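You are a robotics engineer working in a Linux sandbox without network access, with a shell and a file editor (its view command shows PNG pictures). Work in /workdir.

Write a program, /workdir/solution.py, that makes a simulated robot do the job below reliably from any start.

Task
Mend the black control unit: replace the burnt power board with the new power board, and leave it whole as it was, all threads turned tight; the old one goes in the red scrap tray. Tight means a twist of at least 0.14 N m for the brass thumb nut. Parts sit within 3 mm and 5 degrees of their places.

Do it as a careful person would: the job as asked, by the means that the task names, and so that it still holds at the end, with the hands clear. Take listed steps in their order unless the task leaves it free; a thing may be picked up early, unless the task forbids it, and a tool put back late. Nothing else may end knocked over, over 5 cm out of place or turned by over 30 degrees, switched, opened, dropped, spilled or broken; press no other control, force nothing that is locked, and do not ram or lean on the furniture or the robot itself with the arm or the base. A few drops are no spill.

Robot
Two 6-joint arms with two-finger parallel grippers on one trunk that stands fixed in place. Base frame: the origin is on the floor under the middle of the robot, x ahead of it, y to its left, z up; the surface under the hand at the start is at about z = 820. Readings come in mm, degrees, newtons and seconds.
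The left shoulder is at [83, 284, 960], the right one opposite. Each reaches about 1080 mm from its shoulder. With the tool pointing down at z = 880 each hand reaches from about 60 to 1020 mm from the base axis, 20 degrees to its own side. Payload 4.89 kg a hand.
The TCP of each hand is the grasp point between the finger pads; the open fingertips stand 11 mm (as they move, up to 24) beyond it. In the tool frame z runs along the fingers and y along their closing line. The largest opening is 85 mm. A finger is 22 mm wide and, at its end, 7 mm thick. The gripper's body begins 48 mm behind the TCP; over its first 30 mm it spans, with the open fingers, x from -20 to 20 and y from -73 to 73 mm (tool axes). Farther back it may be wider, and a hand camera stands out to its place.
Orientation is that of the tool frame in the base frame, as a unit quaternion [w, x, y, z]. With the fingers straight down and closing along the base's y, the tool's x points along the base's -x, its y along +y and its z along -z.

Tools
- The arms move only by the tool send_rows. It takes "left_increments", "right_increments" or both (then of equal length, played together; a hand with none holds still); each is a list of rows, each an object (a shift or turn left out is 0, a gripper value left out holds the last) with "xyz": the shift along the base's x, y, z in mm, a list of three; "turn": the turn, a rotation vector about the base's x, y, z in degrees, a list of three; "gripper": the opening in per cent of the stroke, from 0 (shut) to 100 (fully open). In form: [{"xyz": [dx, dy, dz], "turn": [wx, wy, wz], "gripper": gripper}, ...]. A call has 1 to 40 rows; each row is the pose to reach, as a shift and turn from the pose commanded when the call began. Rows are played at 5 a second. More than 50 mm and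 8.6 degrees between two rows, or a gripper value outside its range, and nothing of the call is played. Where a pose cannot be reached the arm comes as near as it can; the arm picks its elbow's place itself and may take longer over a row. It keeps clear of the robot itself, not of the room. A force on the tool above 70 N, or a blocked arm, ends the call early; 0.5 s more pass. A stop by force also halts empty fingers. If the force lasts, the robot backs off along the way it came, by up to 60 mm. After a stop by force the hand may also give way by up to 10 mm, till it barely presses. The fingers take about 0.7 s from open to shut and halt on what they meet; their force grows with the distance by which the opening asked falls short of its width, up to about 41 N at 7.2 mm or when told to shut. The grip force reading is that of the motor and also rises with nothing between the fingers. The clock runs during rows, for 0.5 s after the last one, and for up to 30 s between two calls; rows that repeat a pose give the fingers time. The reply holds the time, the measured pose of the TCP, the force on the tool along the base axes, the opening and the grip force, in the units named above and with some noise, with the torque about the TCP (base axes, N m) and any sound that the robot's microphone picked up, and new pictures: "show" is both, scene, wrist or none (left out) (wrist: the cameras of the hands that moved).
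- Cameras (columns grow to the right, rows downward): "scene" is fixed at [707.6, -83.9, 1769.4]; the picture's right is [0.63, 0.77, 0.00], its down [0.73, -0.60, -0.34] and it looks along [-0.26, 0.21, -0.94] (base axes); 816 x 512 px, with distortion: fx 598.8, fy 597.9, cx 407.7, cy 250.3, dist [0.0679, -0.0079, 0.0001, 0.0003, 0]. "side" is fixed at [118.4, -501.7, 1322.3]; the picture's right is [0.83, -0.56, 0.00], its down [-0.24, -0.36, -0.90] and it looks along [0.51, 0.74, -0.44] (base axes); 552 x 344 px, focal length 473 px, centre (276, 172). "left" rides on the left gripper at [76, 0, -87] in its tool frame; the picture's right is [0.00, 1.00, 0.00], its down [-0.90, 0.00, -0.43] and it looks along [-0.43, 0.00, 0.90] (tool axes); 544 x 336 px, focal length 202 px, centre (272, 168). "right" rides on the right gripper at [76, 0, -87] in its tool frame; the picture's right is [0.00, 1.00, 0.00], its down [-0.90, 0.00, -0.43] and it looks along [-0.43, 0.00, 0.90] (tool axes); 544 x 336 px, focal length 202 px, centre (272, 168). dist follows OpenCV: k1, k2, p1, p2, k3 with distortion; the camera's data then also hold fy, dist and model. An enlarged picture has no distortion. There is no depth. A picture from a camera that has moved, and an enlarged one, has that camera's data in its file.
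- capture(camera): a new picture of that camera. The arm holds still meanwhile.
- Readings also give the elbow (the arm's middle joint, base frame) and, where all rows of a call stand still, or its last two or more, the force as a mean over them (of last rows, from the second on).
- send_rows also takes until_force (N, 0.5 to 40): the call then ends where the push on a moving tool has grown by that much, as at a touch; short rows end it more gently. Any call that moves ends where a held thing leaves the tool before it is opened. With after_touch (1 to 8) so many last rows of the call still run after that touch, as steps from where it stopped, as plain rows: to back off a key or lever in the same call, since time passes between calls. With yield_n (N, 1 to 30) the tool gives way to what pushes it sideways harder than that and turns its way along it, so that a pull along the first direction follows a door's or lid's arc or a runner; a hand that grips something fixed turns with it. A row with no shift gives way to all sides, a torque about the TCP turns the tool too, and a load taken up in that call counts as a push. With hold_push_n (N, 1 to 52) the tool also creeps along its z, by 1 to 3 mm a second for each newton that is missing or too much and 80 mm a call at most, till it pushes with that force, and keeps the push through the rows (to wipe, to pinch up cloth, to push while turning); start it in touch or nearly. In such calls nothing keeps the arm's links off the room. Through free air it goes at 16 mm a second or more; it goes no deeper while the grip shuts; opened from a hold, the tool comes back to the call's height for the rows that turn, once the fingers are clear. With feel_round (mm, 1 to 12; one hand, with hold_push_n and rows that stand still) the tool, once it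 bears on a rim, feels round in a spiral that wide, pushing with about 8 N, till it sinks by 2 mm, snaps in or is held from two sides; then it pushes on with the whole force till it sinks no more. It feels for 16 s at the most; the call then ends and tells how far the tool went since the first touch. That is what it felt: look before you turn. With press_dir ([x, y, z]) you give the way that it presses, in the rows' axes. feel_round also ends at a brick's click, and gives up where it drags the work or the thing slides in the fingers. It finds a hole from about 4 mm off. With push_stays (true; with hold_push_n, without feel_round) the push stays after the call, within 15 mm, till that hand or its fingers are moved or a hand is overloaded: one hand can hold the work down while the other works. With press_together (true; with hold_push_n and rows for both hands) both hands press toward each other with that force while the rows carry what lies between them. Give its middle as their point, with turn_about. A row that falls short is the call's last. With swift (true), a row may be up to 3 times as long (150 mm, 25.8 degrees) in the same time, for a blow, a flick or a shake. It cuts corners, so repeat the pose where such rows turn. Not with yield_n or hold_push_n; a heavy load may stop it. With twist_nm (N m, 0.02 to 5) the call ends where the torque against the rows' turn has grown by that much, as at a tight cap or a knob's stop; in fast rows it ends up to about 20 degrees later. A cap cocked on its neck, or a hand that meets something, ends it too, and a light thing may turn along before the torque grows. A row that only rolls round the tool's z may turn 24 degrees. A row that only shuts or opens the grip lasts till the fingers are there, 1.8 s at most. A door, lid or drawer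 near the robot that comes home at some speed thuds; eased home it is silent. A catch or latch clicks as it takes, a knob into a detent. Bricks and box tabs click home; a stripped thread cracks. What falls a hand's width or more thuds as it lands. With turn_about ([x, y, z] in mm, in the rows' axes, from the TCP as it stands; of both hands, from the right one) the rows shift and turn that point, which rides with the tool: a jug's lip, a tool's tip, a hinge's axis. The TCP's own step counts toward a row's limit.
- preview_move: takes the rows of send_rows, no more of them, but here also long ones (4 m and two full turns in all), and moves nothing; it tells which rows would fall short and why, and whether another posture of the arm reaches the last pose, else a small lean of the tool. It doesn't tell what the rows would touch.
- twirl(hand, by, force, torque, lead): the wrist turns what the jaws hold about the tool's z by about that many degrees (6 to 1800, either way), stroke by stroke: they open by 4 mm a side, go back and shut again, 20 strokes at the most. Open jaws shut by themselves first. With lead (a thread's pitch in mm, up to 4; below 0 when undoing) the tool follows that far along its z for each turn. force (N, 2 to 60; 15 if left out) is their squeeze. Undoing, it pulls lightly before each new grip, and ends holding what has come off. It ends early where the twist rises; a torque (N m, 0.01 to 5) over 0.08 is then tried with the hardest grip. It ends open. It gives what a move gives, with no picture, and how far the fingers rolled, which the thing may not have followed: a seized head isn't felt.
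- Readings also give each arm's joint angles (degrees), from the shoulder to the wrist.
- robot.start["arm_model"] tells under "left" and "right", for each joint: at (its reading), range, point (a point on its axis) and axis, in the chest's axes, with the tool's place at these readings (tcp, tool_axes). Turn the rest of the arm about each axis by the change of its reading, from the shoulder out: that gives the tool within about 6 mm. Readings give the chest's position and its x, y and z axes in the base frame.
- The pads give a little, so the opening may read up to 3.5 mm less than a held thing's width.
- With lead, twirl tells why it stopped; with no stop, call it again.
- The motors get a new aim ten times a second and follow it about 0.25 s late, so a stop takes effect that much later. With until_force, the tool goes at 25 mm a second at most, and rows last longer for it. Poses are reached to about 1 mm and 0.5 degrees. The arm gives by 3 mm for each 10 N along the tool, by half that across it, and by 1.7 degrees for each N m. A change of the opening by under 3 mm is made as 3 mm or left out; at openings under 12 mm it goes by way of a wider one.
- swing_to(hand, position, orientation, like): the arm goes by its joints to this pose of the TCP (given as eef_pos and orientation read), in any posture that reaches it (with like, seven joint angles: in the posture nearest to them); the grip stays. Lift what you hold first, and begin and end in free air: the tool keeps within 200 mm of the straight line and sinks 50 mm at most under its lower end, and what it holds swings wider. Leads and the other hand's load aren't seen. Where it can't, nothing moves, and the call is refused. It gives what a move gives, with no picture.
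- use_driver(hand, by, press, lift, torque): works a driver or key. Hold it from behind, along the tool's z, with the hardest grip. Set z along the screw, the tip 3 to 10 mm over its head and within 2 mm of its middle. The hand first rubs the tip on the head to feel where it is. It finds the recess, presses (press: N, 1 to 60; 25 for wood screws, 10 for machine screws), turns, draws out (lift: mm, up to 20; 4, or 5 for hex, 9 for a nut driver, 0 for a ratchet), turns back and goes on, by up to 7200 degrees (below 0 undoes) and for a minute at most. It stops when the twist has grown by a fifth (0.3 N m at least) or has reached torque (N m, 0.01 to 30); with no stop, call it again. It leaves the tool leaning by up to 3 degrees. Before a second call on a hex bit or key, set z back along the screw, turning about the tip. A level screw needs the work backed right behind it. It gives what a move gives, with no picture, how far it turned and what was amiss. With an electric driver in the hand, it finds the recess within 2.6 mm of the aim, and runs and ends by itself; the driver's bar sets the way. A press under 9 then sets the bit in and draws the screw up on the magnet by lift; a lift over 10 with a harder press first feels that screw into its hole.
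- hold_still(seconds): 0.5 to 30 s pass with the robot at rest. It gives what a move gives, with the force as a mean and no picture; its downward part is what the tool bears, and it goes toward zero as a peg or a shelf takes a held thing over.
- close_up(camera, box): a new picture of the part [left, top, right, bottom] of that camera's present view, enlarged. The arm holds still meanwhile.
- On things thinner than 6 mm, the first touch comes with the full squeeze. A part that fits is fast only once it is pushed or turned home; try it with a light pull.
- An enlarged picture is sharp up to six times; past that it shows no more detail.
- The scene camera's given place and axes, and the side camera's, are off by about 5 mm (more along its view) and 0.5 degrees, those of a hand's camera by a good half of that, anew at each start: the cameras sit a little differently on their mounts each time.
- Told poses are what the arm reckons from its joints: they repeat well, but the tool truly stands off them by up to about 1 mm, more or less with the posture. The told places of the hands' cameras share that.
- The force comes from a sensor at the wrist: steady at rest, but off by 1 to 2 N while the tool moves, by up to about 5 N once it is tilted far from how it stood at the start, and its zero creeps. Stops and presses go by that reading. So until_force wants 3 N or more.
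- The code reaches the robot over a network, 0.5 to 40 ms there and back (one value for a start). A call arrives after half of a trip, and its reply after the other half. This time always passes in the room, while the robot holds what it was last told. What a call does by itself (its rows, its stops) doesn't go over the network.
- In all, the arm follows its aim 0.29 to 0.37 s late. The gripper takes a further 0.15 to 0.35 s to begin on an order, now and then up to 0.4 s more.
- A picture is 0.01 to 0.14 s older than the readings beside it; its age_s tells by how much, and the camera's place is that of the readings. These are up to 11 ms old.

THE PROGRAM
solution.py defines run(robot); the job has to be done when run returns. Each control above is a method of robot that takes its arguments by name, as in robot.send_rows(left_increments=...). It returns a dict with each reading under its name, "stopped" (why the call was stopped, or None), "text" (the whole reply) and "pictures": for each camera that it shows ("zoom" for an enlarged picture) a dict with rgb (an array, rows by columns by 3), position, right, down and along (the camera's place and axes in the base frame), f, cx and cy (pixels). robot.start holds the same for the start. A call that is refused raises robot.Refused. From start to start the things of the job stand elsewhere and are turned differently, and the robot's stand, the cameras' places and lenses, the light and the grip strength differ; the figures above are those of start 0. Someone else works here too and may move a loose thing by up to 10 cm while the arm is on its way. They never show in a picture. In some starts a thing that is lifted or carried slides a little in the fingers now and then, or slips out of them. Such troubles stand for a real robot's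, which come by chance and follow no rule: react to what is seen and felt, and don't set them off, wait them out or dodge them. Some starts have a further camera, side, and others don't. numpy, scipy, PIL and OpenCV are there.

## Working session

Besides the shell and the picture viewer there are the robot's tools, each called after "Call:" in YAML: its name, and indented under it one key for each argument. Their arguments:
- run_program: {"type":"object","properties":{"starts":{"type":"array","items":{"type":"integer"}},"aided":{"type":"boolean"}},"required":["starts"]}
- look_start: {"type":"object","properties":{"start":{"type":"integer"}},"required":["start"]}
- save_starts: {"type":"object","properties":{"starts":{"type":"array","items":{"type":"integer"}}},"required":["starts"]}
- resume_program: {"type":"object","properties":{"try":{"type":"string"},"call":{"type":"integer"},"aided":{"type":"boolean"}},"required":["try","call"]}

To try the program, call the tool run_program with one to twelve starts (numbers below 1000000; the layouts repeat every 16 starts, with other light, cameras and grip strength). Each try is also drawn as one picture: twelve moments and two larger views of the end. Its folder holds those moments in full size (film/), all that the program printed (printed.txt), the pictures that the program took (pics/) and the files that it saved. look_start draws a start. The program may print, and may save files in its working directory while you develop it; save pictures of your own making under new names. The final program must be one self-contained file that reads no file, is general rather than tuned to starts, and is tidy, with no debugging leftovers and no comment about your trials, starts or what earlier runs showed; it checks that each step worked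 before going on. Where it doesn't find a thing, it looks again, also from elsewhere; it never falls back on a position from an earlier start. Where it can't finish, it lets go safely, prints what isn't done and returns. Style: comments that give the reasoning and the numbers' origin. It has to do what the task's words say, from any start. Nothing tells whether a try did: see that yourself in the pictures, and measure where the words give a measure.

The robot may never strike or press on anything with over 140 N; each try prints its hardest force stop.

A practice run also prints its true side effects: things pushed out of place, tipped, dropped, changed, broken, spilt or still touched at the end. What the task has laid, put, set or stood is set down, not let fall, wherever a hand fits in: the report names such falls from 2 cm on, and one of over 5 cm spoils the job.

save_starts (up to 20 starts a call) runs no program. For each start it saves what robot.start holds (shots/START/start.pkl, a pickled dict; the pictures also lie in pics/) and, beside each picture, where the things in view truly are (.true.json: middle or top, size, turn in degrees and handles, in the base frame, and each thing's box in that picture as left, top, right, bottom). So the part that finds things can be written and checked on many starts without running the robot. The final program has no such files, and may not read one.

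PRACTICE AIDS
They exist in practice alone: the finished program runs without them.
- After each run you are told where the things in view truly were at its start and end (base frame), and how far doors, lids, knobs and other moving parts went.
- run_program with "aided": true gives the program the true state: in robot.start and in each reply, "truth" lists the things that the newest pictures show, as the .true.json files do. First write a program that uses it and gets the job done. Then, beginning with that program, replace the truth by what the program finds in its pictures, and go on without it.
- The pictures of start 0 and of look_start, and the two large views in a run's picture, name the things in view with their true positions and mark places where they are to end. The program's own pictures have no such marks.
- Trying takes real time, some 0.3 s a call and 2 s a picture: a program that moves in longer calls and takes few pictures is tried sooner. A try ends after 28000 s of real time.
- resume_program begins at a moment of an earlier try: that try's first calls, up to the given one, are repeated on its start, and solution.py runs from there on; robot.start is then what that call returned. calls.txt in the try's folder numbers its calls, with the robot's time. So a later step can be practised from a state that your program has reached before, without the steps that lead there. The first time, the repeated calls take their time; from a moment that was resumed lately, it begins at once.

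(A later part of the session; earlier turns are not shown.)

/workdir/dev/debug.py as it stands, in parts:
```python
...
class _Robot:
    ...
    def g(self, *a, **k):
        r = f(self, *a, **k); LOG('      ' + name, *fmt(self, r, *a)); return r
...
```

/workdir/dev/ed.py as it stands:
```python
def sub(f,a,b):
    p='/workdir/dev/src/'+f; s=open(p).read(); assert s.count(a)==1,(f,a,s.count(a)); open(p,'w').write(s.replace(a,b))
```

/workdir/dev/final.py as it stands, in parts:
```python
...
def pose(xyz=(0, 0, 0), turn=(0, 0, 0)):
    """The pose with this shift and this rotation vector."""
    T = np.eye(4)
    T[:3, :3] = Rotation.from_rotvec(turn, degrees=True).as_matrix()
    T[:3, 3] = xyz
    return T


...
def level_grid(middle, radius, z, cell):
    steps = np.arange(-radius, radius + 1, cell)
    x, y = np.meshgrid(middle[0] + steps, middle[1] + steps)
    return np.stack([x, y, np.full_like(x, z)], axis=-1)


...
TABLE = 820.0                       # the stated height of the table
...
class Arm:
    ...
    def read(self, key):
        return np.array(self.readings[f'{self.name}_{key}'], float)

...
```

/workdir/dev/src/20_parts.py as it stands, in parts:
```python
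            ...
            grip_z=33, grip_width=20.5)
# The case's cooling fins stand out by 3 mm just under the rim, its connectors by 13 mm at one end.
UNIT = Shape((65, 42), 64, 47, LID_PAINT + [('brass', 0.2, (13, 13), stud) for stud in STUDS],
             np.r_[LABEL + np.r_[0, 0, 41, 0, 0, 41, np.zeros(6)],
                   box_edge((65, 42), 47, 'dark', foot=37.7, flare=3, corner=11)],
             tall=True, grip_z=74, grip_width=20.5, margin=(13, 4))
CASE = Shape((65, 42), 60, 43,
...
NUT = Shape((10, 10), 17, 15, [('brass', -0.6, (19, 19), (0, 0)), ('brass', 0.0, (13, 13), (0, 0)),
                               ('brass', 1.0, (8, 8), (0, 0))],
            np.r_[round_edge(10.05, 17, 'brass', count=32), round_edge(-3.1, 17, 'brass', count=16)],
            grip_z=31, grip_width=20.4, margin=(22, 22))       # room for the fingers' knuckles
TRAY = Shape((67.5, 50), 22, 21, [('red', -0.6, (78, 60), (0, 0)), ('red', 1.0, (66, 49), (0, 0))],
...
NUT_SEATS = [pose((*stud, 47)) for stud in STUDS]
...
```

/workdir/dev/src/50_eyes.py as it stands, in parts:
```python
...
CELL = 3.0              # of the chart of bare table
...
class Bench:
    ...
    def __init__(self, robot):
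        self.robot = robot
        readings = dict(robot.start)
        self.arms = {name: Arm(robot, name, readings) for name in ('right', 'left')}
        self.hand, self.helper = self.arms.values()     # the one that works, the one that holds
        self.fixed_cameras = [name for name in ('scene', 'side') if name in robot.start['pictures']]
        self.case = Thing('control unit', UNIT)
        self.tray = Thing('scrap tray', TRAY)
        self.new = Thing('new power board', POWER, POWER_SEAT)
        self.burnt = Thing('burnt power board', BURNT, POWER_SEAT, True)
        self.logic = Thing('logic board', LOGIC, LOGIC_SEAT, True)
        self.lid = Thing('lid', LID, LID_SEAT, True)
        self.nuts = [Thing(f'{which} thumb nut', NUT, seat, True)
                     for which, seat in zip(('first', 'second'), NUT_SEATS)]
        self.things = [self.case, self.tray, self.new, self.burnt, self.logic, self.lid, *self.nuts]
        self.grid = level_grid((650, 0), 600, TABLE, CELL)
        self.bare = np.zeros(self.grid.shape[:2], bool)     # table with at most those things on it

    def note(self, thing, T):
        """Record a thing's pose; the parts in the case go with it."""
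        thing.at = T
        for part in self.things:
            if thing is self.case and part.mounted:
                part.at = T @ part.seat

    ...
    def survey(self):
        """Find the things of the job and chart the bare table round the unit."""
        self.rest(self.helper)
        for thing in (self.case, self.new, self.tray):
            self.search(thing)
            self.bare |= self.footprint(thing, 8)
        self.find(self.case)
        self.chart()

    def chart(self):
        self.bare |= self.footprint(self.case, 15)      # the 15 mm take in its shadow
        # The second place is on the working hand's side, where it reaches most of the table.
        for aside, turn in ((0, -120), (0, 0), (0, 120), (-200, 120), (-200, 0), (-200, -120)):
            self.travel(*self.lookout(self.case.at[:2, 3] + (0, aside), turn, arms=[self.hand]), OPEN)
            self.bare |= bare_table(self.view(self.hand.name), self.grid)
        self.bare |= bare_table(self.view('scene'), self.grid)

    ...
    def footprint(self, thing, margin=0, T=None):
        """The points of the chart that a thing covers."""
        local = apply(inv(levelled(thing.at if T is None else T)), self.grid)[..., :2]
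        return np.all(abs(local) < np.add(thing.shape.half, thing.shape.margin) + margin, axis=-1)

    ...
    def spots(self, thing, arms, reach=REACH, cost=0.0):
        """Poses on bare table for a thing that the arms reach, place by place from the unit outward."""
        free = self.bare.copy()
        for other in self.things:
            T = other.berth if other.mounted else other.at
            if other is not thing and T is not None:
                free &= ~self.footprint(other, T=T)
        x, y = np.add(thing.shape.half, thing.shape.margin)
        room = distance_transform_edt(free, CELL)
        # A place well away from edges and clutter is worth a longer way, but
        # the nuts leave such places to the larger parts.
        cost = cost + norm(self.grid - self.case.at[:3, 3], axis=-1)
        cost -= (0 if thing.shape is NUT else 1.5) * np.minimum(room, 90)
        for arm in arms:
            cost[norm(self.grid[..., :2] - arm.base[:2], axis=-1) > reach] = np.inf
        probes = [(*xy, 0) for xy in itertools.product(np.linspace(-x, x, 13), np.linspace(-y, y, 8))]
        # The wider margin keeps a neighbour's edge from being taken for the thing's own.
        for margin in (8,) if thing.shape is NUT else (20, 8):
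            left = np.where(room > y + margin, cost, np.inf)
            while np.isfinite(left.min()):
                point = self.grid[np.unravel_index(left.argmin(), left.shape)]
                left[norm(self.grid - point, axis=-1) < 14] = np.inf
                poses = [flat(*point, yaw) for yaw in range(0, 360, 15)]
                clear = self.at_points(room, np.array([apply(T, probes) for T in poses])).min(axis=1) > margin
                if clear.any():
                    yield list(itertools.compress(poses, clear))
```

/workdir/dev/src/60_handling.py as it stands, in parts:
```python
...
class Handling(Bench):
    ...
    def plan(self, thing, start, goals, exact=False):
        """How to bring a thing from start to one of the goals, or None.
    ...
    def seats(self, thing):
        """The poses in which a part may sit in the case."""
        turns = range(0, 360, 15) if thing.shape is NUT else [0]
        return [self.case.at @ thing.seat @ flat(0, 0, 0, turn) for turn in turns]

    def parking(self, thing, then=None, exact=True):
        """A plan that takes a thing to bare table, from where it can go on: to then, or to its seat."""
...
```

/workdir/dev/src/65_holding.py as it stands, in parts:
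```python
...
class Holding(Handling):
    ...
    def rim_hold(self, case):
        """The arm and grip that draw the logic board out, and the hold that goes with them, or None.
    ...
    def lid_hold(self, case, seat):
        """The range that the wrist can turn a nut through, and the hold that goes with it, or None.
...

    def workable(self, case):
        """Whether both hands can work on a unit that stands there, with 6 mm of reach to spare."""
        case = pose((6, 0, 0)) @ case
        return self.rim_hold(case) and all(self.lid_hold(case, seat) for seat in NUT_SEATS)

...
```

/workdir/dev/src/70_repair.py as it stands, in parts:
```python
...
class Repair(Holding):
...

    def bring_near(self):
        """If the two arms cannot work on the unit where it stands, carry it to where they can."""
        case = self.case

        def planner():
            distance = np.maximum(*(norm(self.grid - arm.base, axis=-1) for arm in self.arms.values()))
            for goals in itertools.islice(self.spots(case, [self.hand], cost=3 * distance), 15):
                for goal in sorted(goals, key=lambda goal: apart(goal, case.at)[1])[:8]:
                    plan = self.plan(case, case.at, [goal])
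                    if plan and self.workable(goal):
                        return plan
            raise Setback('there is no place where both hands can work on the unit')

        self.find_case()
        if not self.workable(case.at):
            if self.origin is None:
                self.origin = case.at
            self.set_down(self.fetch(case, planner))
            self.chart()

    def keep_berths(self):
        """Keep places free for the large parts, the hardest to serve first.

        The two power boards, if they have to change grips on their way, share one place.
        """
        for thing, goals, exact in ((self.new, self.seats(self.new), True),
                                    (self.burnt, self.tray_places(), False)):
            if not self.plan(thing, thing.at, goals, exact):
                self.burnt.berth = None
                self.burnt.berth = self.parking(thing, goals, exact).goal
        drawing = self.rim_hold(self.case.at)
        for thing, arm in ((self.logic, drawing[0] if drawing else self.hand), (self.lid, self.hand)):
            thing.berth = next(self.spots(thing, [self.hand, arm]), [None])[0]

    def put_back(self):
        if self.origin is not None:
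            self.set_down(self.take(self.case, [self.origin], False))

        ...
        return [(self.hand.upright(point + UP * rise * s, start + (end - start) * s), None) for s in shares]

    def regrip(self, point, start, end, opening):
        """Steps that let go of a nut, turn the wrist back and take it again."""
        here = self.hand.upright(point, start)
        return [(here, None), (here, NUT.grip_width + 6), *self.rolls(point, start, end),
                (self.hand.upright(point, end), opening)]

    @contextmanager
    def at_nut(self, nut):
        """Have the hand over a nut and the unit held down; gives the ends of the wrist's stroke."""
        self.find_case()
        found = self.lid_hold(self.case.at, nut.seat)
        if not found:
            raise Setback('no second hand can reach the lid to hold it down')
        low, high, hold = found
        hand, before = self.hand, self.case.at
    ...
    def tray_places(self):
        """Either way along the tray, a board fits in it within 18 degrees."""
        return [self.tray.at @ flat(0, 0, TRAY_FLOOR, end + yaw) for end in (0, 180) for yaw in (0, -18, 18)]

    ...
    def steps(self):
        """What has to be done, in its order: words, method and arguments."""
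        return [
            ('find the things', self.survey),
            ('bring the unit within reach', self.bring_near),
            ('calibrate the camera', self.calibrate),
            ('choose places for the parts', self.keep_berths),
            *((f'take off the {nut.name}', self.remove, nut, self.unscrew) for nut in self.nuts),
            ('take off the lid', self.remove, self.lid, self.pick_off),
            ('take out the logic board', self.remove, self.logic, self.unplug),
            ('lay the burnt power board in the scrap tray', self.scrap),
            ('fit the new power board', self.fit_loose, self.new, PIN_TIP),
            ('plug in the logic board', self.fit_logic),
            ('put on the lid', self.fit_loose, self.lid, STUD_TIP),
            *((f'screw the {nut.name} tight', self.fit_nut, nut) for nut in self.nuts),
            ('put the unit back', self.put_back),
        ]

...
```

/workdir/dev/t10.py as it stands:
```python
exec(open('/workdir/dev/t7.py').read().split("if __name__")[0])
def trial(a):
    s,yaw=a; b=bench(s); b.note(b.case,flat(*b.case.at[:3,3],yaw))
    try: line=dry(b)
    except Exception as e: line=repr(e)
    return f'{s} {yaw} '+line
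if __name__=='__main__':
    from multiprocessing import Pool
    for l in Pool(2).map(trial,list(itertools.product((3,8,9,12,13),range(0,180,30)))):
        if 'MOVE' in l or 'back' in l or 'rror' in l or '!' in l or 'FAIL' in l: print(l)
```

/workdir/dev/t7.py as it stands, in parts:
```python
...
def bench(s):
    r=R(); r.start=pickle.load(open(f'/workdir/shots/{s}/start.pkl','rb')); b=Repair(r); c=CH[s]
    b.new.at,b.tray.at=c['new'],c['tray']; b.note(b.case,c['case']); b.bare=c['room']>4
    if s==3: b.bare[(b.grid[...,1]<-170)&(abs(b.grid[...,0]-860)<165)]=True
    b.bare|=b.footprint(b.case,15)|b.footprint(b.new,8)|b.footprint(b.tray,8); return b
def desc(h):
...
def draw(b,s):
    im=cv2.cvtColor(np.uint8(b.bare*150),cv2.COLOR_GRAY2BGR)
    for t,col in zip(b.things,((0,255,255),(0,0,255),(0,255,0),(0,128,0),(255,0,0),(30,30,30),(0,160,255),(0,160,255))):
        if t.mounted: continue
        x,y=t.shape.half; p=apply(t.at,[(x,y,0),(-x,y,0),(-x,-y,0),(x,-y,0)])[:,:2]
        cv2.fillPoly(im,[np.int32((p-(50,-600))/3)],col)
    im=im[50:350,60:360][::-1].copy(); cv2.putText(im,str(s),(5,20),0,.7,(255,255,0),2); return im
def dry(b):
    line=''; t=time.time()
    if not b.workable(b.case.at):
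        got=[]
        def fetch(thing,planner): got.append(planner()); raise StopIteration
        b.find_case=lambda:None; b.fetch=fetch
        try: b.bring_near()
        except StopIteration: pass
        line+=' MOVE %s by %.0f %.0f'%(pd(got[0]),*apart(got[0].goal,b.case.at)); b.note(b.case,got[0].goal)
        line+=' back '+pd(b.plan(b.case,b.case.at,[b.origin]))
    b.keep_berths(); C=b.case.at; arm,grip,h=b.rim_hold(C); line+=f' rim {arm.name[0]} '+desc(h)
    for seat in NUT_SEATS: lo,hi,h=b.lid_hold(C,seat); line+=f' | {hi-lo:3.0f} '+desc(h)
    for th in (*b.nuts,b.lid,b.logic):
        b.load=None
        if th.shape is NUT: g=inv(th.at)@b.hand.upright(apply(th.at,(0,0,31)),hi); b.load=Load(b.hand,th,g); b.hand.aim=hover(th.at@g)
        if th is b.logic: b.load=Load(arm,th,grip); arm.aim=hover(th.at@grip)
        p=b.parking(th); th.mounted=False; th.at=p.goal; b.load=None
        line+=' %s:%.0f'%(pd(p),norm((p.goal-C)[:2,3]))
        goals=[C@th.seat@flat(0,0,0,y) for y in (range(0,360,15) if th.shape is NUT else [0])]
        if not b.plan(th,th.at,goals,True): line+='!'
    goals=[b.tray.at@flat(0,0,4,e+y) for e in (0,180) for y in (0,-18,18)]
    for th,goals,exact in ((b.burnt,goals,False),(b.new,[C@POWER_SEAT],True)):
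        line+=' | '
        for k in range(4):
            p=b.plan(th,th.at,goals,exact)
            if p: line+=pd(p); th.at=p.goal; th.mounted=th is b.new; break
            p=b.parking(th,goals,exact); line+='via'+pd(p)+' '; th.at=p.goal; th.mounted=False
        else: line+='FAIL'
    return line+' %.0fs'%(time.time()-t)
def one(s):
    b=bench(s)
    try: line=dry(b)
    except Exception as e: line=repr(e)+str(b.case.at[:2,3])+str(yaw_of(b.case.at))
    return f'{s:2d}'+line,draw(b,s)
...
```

View /workdir/dev/a.png

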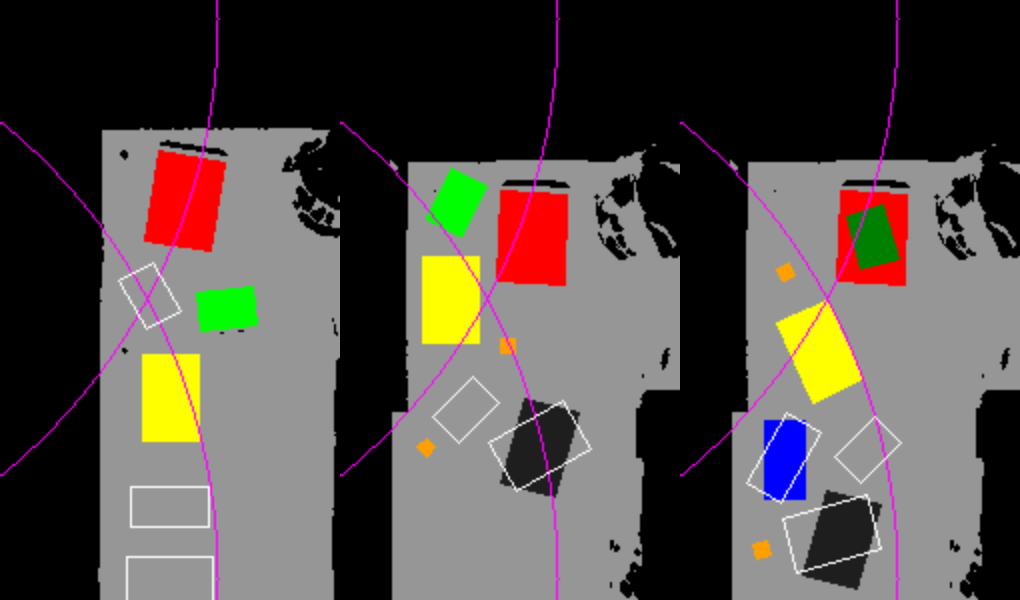

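```bash
cd /workdir/dev; python - <<'E'
from ed import sub
sub('20_parts.py',"margin=(22, 22))       # room for the fingers' knuckles","margin=(14, 14))       # room for the fingers")
s=open('src/20_parts.py').read().replace("margin=(13, 4)","margin=(16, 10)").replace("its connectors by 13 mm at one end.","its connectors by 13 mm at one\n# end; the rest of its margin is for the knuckles of a hand that works beside it."); open('src/20_parts.py','w').write(s)
sub('50_eyes.py',"level_grid((650, 0), 600, TABLE, CELL)","level_grid((700, -120), 630, TABLE, CELL)")
sub('50_eyes.py',"for margin in (8,) if thing.shape is NUT else (20, 8):","for margin in (20, 10, 5):")
sub('50_eyes.py',"self.footprint(self.case, 15)      # the 15 mm take in its shadow","self.footprint(self.case, 10)      # the 10 mm take in its shadow")
sub('50_eyes.py',"self.footprint(thing, 8)","self.footprint(thing, 10)")
s=open('src/65_holding.py').read()
a=s.index("    def workable("); b=s.index("    @contextmanager")
open('src/65_holding.py','w').write(s[:a]+s[b:])
s=open('src/70_repair.py').read()
a=s.index("    def keep_berths("); b=s.index("    def put_back(")
s=s[:a]+s[b:]
a=s.index("    def bring_near(")
s=s[:a]+'''    def keep_berths(self, drawing_arm):
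        """Keep a place free for each part, the hardest to serve first; tells whether all got one.

        The two power boards, if they have to change grips on their way, share one place.
        """
        for thing in self.things:
            thing.berth = None
        for thing, goals, exact in ((self.new, self.seats(self.new), True),
                                    (self.burnt, self.tray_places(), False)):
            if not self.plan(thing, thing.at, goals, exact):
                self.burnt.berth = self.parking(thing, goals, exact).goal
        for thing in (self.logic, self.lid, *self.nuts):
            arms = [self.hand, drawing_arm] if thing is self.logic else [self.hand]
            thing.berth = next(self.spots(thing, arms), [None])[0]
            if thing.berth is None:
                return False
        return True

    def workable(self, T):
        """Whether the job can be done, with 6 mm of reach to spare, on a unit that stands at T."""
        standing, farther = self.case.at, pose((6, 0, 0)) @ T
        self.note(self.case, T)
        try:
            drawing = self.rim_hold(farther)
            return (drawing and all(self.lid_hold(farther, seat) for seat in NUT_SEATS)
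                    and self.keep_berths(drawing[0]))
        except Setback:
            return False
        finally:
            self.note(self.case, standing)

'''+s[a:]
s=s.replace("            ('choose places for the parts', self.keep_berths),\n","")
s=s.replace('''        def planner():
            distance =''','''        def planner():
            for thing in self.things:
                thing.berth = None
            distance =''')
open('src/70_repair.py','w').write(s)
s=open('t7.py').read().replace("b.keep_berths(); ","").replace("b.bare=c['room']>4\n","g=b.grid; b.bare=(c['room']>4)[np.clip(np.rint((g[...,1]+600)/3).astype(int),3,400),np.clip(np.rint((g[...,0]-50)/3).astype(int),0,400)]\n    if s!=12: b.bare[g[...,1]<-600]=False\n").replace("(p-(50,-600))/3","(p-(70,-750))/3").replace("im[50:350,60:360]","im[50:350,54:354]").replace("footprint(b.case,15)","footprint(b.case,10)"); open('t7.py','w').write(s)
E
sh build.sh; time OMP_NUM_THREADS=1 python t7.py; time OMP_NUM_THREADS=1 python t10.py | grep -v "^[89]"
```

```text
1618 solution.py
 0 rim r l50 w2 c 0 | 332 l40 w2 c 0 | 220 l40 w3 c 0 r0:107 r0:123 r0:288 r0:170 | r0 | r0 9s
 1 rim r l50 w2 c 1 | 332 l40 w2 c 0 | 220 l40 w2 c 0 r0:108 r0:119 r0:170 r0:126 | r0 | r0 10s
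 2 rim r l50 w2 c 0 | 332 l40 w2 c 0 | 332 l40 w2 c 0 r0:142 r0:220 r0:240 r0:162 | r0 | viar0 r0 6s
 3 rim r l50 w2 c 0 | 332 l40 w2 c 0 | 110 l50 w2 c 6 r0:137 r0:261 r0:280 r0:369 | l12 | viar12 r0 5s
 4 rim r l50 w2 c14 | 332 l40 w2 c 0 | 332 l50 w2 c 0 r0:114 r0:149 r0:171 r0:137 | r0 | r0 6s
 5 rim l l50 w3 c22 | 332 l40 w2 c 0 | 332 l40 w2 c 3 r0:117 r0:170 r0:172 l0:138 | r0 | r0 5s
 6 rim l l50 w2 c 0 | 332 l40 w2 c 0 | 220 l40 w2 c 0 r0:101 r0:112 r0:170 l0:117 | r0 | r0 9s
 7 rim r l50 w2 c 0 | 332 l40 w2 c 0 | 332 l40 w2 c 3 r0:108 r0:120 r0:175 r0:138 | r0 | r0 5s
 8 rim r l50 w2 c 0 | 332 l40 w2 c 0 | 220 l40 w2 c 3 r0:122 r0:134 r0:184 r0:140 | r0 | r0 5s
 9 rim r l50 w2 c 0 | 332 l40 w2 c 0 | 332 l50 w3 c 0 r0:107 r0:126 r0:171 r0:116 | r0 | r0 3s
10 rim r l50 w2 c13 | 332 l40 w2 c 0 | 332 l40 w2 c 0 r0:109 r0:151 r0:171 r0:145 | r0 | r0 6s
11 rim r l50 w2 c 0 | 332 l40 w2 c 0 | 220 l40 w2 c 0 r0:135 r0:137 r0:169 r0:142 | r0 | r0 6s
12 MOVE r0 by 30 27 back r0 rim r l50 w2 c 0 | 332 l40 w2 c 0 | 332 l50 w2 c16 r0:373 r0:360 r0:267 r0:153 | viar12 l0 | viar25 r0 4s
13 rim r l50 w2 c11 | 332 l40 w2 c 0 | 220 l50 w2 c16 r0:178 r0:204 r0:203 r0:169 | r0 | r0 6s
14 rim r l50 w2 c15 | 332 l40 w2 c 0 | 332 l50 w2 c 0 r0:115 r0:123 r0:171 r0:121 | r0 | r0 5s
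15 rim l l50 w2 c65 | 332 l40 w2 c 0 | 332 l40 w2 c 0 r0:133 r0:131 r0:142 l0:144 | r0 | r0 4s
3 0  MOVE r0 by 24 75 back r0 rim r l50 w2 c 0 | 332 l40 w2 c 0 | 110 l40 w3 c 0 r0:270 r0:325 r0:275 r0:378 | l12 | viar12 r0 7s
3 30  MOVE r0 by 24 75 back r0 rim r l50 w2 c 0 | 110 l40 w3 c 0 | 332 l40 w2 c 0 r0:270 r0:318 r0:275 r0:382 | l12 | viar12 r0 8s
3 60  MOVE r0 by 24 45 back r0 rim r l50 w2 c 0 | 110 l40 w3 c 0 | 332 l40 w2 c 0 r0:270 r0:318 r0:275 r0:382 | l12 | viar12 r0 6s
12 0  MOVE r0 by 30 90 back r0 rim r l50 w2 c 0 | 332 l50 w2 c16 | 332 l40 w2 c 0 r0:373 r0:360 r0:267 r0:153 | viar12 l0 | viar25 r0 5s
12 30  MOVE r0 by 30 60 back r0 rim r l50 w2 c 0 | 332 l50 w2 c16 | 332 l40 w2 c 0 r0:373 r0:360 r0:267 r0:153 | viar12 l0 | viar25 r0 5s
12 60  MOVE r0 by 30 30 back r0 rim r l50 w2 c 0 | 332 l50 w2 c16 | 332 l40 w2 c 0 r0:373 r0:360 r0:267 r0:153 | viar12 l0 | viar25 r0 5s
12 90  MOVE r0 by 30 0 back r0 rim r l50 w2 c 0 | 332 l50 w2 c16 | 332 l40 w2 c 0 r0:373 r0:360 r0:267 r0:153 | viar12 l0 | viar25 r0 4s
12 120  MOVE r0 by 30 30 back r0 rim r l50 w2 c 0 | 332 l50 w2 c16 | 332 l40 w2 c 0 r0:373 r0:360 r0:267 r0:153 | viar12 l0 | viar25 r0 8s
12 150  MOVE r0 by 30 60 back r0 rim r l50 w2 c 0 | 332 l50 w2 c16 | 332 l40 w2 c 0 r0:373 r0:360 r0:267 r0:153 | viar12 l0 | viar25 r0 7s
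real	0m52.449s
user	1m16.924s
sys	0m1.724s

real	1m19.771s
user	2m12.649s
sys	0m3.535s
```

Call:
run_program:
  starts: [60,16]

```text
start 60: the program crashed; ended at 23 s after 24 calls; force stops 0; side effects: none; picture: runs/020_start60/film.png
truly, at the start (base frame, mm): control unit case middle [905.0, -175.0, 850.0], turned -63.0 degrees; new power board middle [960.0, -21.0, 831.0], turned 6.0 degrees; control unit lid middle [902.0, -169.0, 870.0], turned -63.0 degrees; brass thumb nut middle [878.0, -123.0, 875.0], turned -63.0 degrees; brass thumb nut middle [926.0, -215.0, 875.0], turned -63.0 degrees; ctl scrap top [897.0, 141.0, 824.0], turned 81.0 degrees
truly, at the end (base frame, mm): control unit case middle [905.0, -175.0, 850.0], turned -63.0 degrees; new power board middle [960.0, -21.0, 831.0], turned 6.0 degrees; control unit lid middle [902.0, -169.0, 870.0], turned -63.0 degrees; brass thumb nut middle [878.0, -123.0, 875.0], turned -63.0 degrees; brass thumb nut middle [926.0, -215.0, 875.0], turned -63.0 degrees; ctl scrap top [897.0, 141.0, 824.0], turned 81.0 degrees; throttle knob middle [1143.0, -180.0, 860.0], turned to 0.0 degrees (shut 0.0, open 230.0); power lock switch middle [1143.0, -132.0, 853.0], turned to -13.0 degrees (shut -13.0, open 13.0); test throttle box middle [1140.0, -165.0, 834.0], turned -90.0 degrees; clear glass fuse middle [1114.0, -49.0, 825.0], turned -78.0 degrees; smoky glass fuse middle [1150.0, -39.0, 825.0], turned -104.0 degrees; throttle lead middle [1178.0, -252.0, 827.0]; red scrap tray middle [897.0, 141.0, 831.0], turned 81.0 degrees; spare motor controller middle [1250.0, -180.0, 838.0], turned -90.0 degrees; blue spade socket middle [1225.0, -354.0, 826.0], turned 0.0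 degrees; steel parts dish middle [1110.0, 150.0, 841.0], turned -90.0 degrees
truly, parts that move: throttle knob turns from 0 (shut) to 230 (open) degrees: 0 at the start, 0 to 0 on the way, 0 at the end; power lock switch turns from -13 (shut) to 13 (open) degrees: -13 at the start, -13 to -13 on the way, -13 at the end
Traceback (most recent call last):
  File "solution.py", line 1601, in run
    t = _tm.time(); _run(_Robot(robot)); LOG('wall', _tm.time() - t)
                    ~~~~^^^^^^^^^^^^^^^
  File "solution.py", line 1549, in run
    repair.persist(*steps[0][1:])
    ~~~~~~~~~~~~~~^^^^^^^^^^^^^^^
  File "solution.py", line 1614, in _p
    LOG('STEP', _n['call'], step.__name__, *[x.name for x in a if isinstance(x, Thing)]); return _persist(self, step, *a)
                                                                                                 ~~~~~~~~^^^^^^^^^^^^^^^^
  File "solution.py", line 1101, in persist
    return step(*arguments)
  File "solution.py", line 1316, in bring_near
    self.set_down(self.fetch(case, planner))
                  ~~~~~~~~~~^^^^^^^^^^^^^^^
  File "solution.py", line 1045, in fetch
    self.find(thing, vantage)
    ~~~~~~~~~^^^^^^^^^^^^^^^^
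  File "solution.py", line 722, in find
    arm, T = vantage() if vantage else self.overlook(thing)
             ~~~~~~~^^
  File "solution.py", line 1042, in vantage
    plans.append(planner())
                 ~~~~~~~^^
  File "solution.py", line 1308, in planner
    if plan and self.workable(goal):
                ~~~~~~~~~~~~~^^^^^^
  File "solution.py", line 1291, in workable
    and self.keep_berths(drawing[0]))
        ~~~~~~~~~~~~~~~~^^^^^^^^^^^^
  File "solution.py", line 1276, in keep_berths
    self.burnt.berth = self.parking(thing, goals, exact).goal
                       ~~~~~~~~~~~~^^^^^^^^^^^^^^^^^^^^^
  File "solution.py", line 1605, in g
    r = f(self, *a, **k); LOG('      ' + name, *fmt(self, r, *a)); return r
                                                ~~~^^^^^^^^^^^^^
TypeError: <lambda>() takes 3 positional arguments but 5 were given

start 16: the program ran to its end; ended at 815 s after 412 calls; force stops 0; side effects: none; picture: runs/020_start16/film.png
truly, at the start (base frame, mm): control unit case middle [671.0, 37.0, 850.0], turned -67.0 degrees; new power board middle [493.0, -34.0, 831.0], turned -34.0 degrees; control unit lid middle [668.0, 43.0, 870.0], turned -67.0 degrees; brass thumb nut middle [647.0, 91.0, 875.0], turned -67.0 degrees; brass thumb nut middle [689.0, -5.0, 875.0], turned -67.0 degrees; ctl scrap top [469.0, 194.0, 824.0], turned -47.0 degrees; steel parts dish middle [573.0, 290.0, 841.0], turned -45.0 degrees; soft paint brush middle [714.0, 361.0, 828.0], turned -37.0 degrees; smoky glass fuse middle [734.0, 186.0, 825.0], turned -59.0 degrees; clear glass fuse middle [716.0, 153.0, 825.0], turned -33.0 degrees; red scrap tray middle [469.0, 194.0, 831.0], turned -47.0 degrees; lab beaker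 middle [863.0, 340.0, 867.0], turned -45.0 degrees; wash bowl middle [753.0, 499.0, 854.0], turned -45.0 degrees; power lock switch middle [795.0, 115.0, 853.0], turned to -13.0 degrees (shut -13.0, open 13.0); throttle knob middle [829.0, 80.0, 860.0], turned to 0.0 degrees (shut 0.0, open 230.0); test throttle box middle [817.0, 89.0, 834.0], turned -45.0 degrees
truly, at the end (base frame, mm): control unit case middle [674.0, 36.0, 850.0], turned -67.0 degrees; new power board middle [672.0, 43.0, 835.0], turned -66.0 degrees; control unit lid middle [672.0, 42.0, 870.0], turned -66.0 degrees; brass thumb nut middle [651.0, 90.0, 875.0], turned 49.0 degrees; brass thumb nut middle [692.0, -5.0, 875.0], turned -161.0 degrees; burnt power board middle [469.0, 194.0, 835.0], turned -47.0 degrees; ctl scrap top [469.0, 194.0, 824.0], turned -47.0 degrees; steel parts dish middle [573.0, 290.0, 841.0], turned -45.0 degrees; red scrap tray middle [469.0, 194.0, 831.0], turned -47.0 degrees
truly, parts that move: power lock switch turns from -13 (shut) to 13 (open) degrees: -13 at the start, -13 to -13 on the way, -13 at the end; throttle knob turns from 0 (shut) to 230 (open) degrees: 0 at the start, 0 to 0 on the way, 0 at the end
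```

```bash
cd /workdir; ls dev dev/src; cat dev/debug.py; wc -l dev/src/*; ls | head -50
```

```text
dev:
a.png
b.png
build.sh
charts.pkl
charts.png
debug.py
e1.py
e10.py
e11.py
e12.py
e2.py
e3.py
e4.py
e5.py
e6.py
e7.py
e8.py
e9.py
ed.py
final.py
hgeo.py
lg.py
lib0.py
lib1.py
m0.npy
m0.png
m0T.npy
m1.png
m2.png
m3.png
meas0.py
meas1.py
mkcharts.py
mont.py
sfm.py
sfm2.py
src
src_v18
t1.py
t10.py
t11.py
t2.py
t3.py
t4.py
t5.py
t6.py
t7.py
t8.py
t9.py
vis.py
x1.py
x_survey.py

dev/src:
00_head.py
10_geometry.py
20_parts.py
30_vision.py
40_arm.py
50_eyes.py
60_handling.py
65_holding.py
70_repair.py


# ---- development wrapper ----
import pickle as _pk, sys as _sys, time as _tm, traceback as _tb
np.set_printoptions(precision=2, suppress=True, linewidth=200)
_log = open('log.txt', 'w'); _n = dict(call=0, pic=0); _fits = []
def show(T): return np.r_[T[:3, 3], yaw_of(T), turn_of(inv(levelled(T)) @ T)[:2]]
def LOG(*a): print(*a, file=_log, flush=True)
def _who():
    names = [f.name for f in _tb.extract_stack()[:-2] if not f.name.startswith(('_', '<')) and f.name not in ('run', 'play', 'main')]
    return '.'.join(names[-3:])
class _Robot:
    def __init__(s, r): s._r = r; s.start = r.start; s.Refused = r.Refused
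    def __getattr__(s, k):
        def call(**kw):
            o = getattr(s._r, k)(**kw); _n['call'] += 1
            if k == 'close_up': _n['pic'] = _n['call']; o['pictures']['zoom']['call'] = _n['call']
            return o
        return call
_play = Arm.play
def play(self, steps, **o):
    r = _play(self, steps, **o); e = inv(steps[-1][0]) @ self.tool
    extra = [l for l in r['text'].split('\n') if not l.startswith(('time_s', 'left_', 'right_', 'chest', 'right joints', 'left joints', 'stopped', 'truth'))]
    LOG('%3d t%.1f %s %s n%d' % (_n['call'], r['time_s'], self.name[0], _who(), len(steps)), self.split(self.tool).round(1), 'e', (self.tool - steps[-1][0])[:3, 3].round(1), round(norm(turn_of(e)), 2),
        'F', self.read('force'), 'Mz', self.read('moment')[2], 'w', self.read('gripper_width'), (r['stopped'] or '')[:60], ' '.join(extra)[:120])
    return r
Arm.play = play
_vi = View.__init__
def _init(self, p, mount=np.eye(4)): _vi(self, p, mount); self.call = p.get('call')
View.__init__ = _init
_fit = fit
def fit(views, shape, guess, slack, reach, calibrate=False):
    m0 = views[0].mount
    T, q = _fit(views, shape, guess, slack, reach, calibrate)
    name = [k for k, v in globals().items() if v is shape and k.isupper()][0]
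    LOG('      fit', views[0].call, _who(), name, 'q %.2f' % q, show(T), 'd', show(inv(guess) @ T), *((views[0].mount[:3, 3], turn_of(views[0].mount)) if calibrate else ()))
    _fits.append(dict(calls=[v.call for v in views], shape=name, guess=guess, slack=slack, reach=reach, T=T, q=q, mount=views[0].mount, m0=m0, who=_who()))
    _pk.dump(_fits, open('fits.pkl', 'wb'))
    return T, q
_seek = seek
def seek(view, shape, middle, radius, z):
    r = _seek(view, shape, middle, radius, z); LOG('      seek', view.call, z, [(round(float(s), 2), show(T)[[0, 1, 3]]) for s, T in r]); return r
_run = run
def run(robot):
    t = _tm.time(); _run(_Robot(robot)); LOG('wall', _tm.time() - t)
def _trace(cls, name, fmt):
    f = getattr(cls, name)
    def g(self, *a, **k):
        r = f(self, *a, **k); LOG('      ' + name, *fmt(self, r, *a)); return r
    setattr(cls, name, g)
_trace(Repair, 'lower', lambda s, r, *a: (s.load.thing.name, '%.1f' % r))
_trace(Repair, 'tighten', lambda s, r, *a: ('%.2f' % r[0], 'after %.0f' % (a[1] - r[1])))
_trace(Repair, 'slide', lambda s, r, b, n: (s.load.thing.name, _who(), '%.2f' % r, (inv(n) - inv(b))[:3, 3], turn_of(inv(n) @ b)))
_trace(Repair, 'locate', lambda s, r, t: (t.name, show(t.at), 'sits', s.sits(t)))
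_trace(Repair, 'parking', lambda s, r, t: (t.name, r.arm.name, show(r.goal)))
_persist = Repair.persist
def _p(self, step, *a):
    LOG('STEP', _n['call'], step.__name__, *[x.name for x in a if isinstance(x, Thing)]); return _persist(self, step, *a)
Repair.persist = _p
_si = Setback.__init__
def _sb(self, *a): _si(self, *a); LOG('SETBACK', _n['call'], *a)
Setback.__init__ = _sb
   12 dev/src/00_head.py
   58 dev/src/10_geometry.py
  108 dev/src/20_parts.py
  205 dev/src/30_vision.py
  167 dev/src/40_arm.py
  265 dev/src/50_eyes.py
  290 dev/src/60_handling.py
  130 dev/src/65_holding.py
  321 dev/src/70_repair.py
 1556 total
dev
log.txt
pics
runs
shots
solution.py
start0
```

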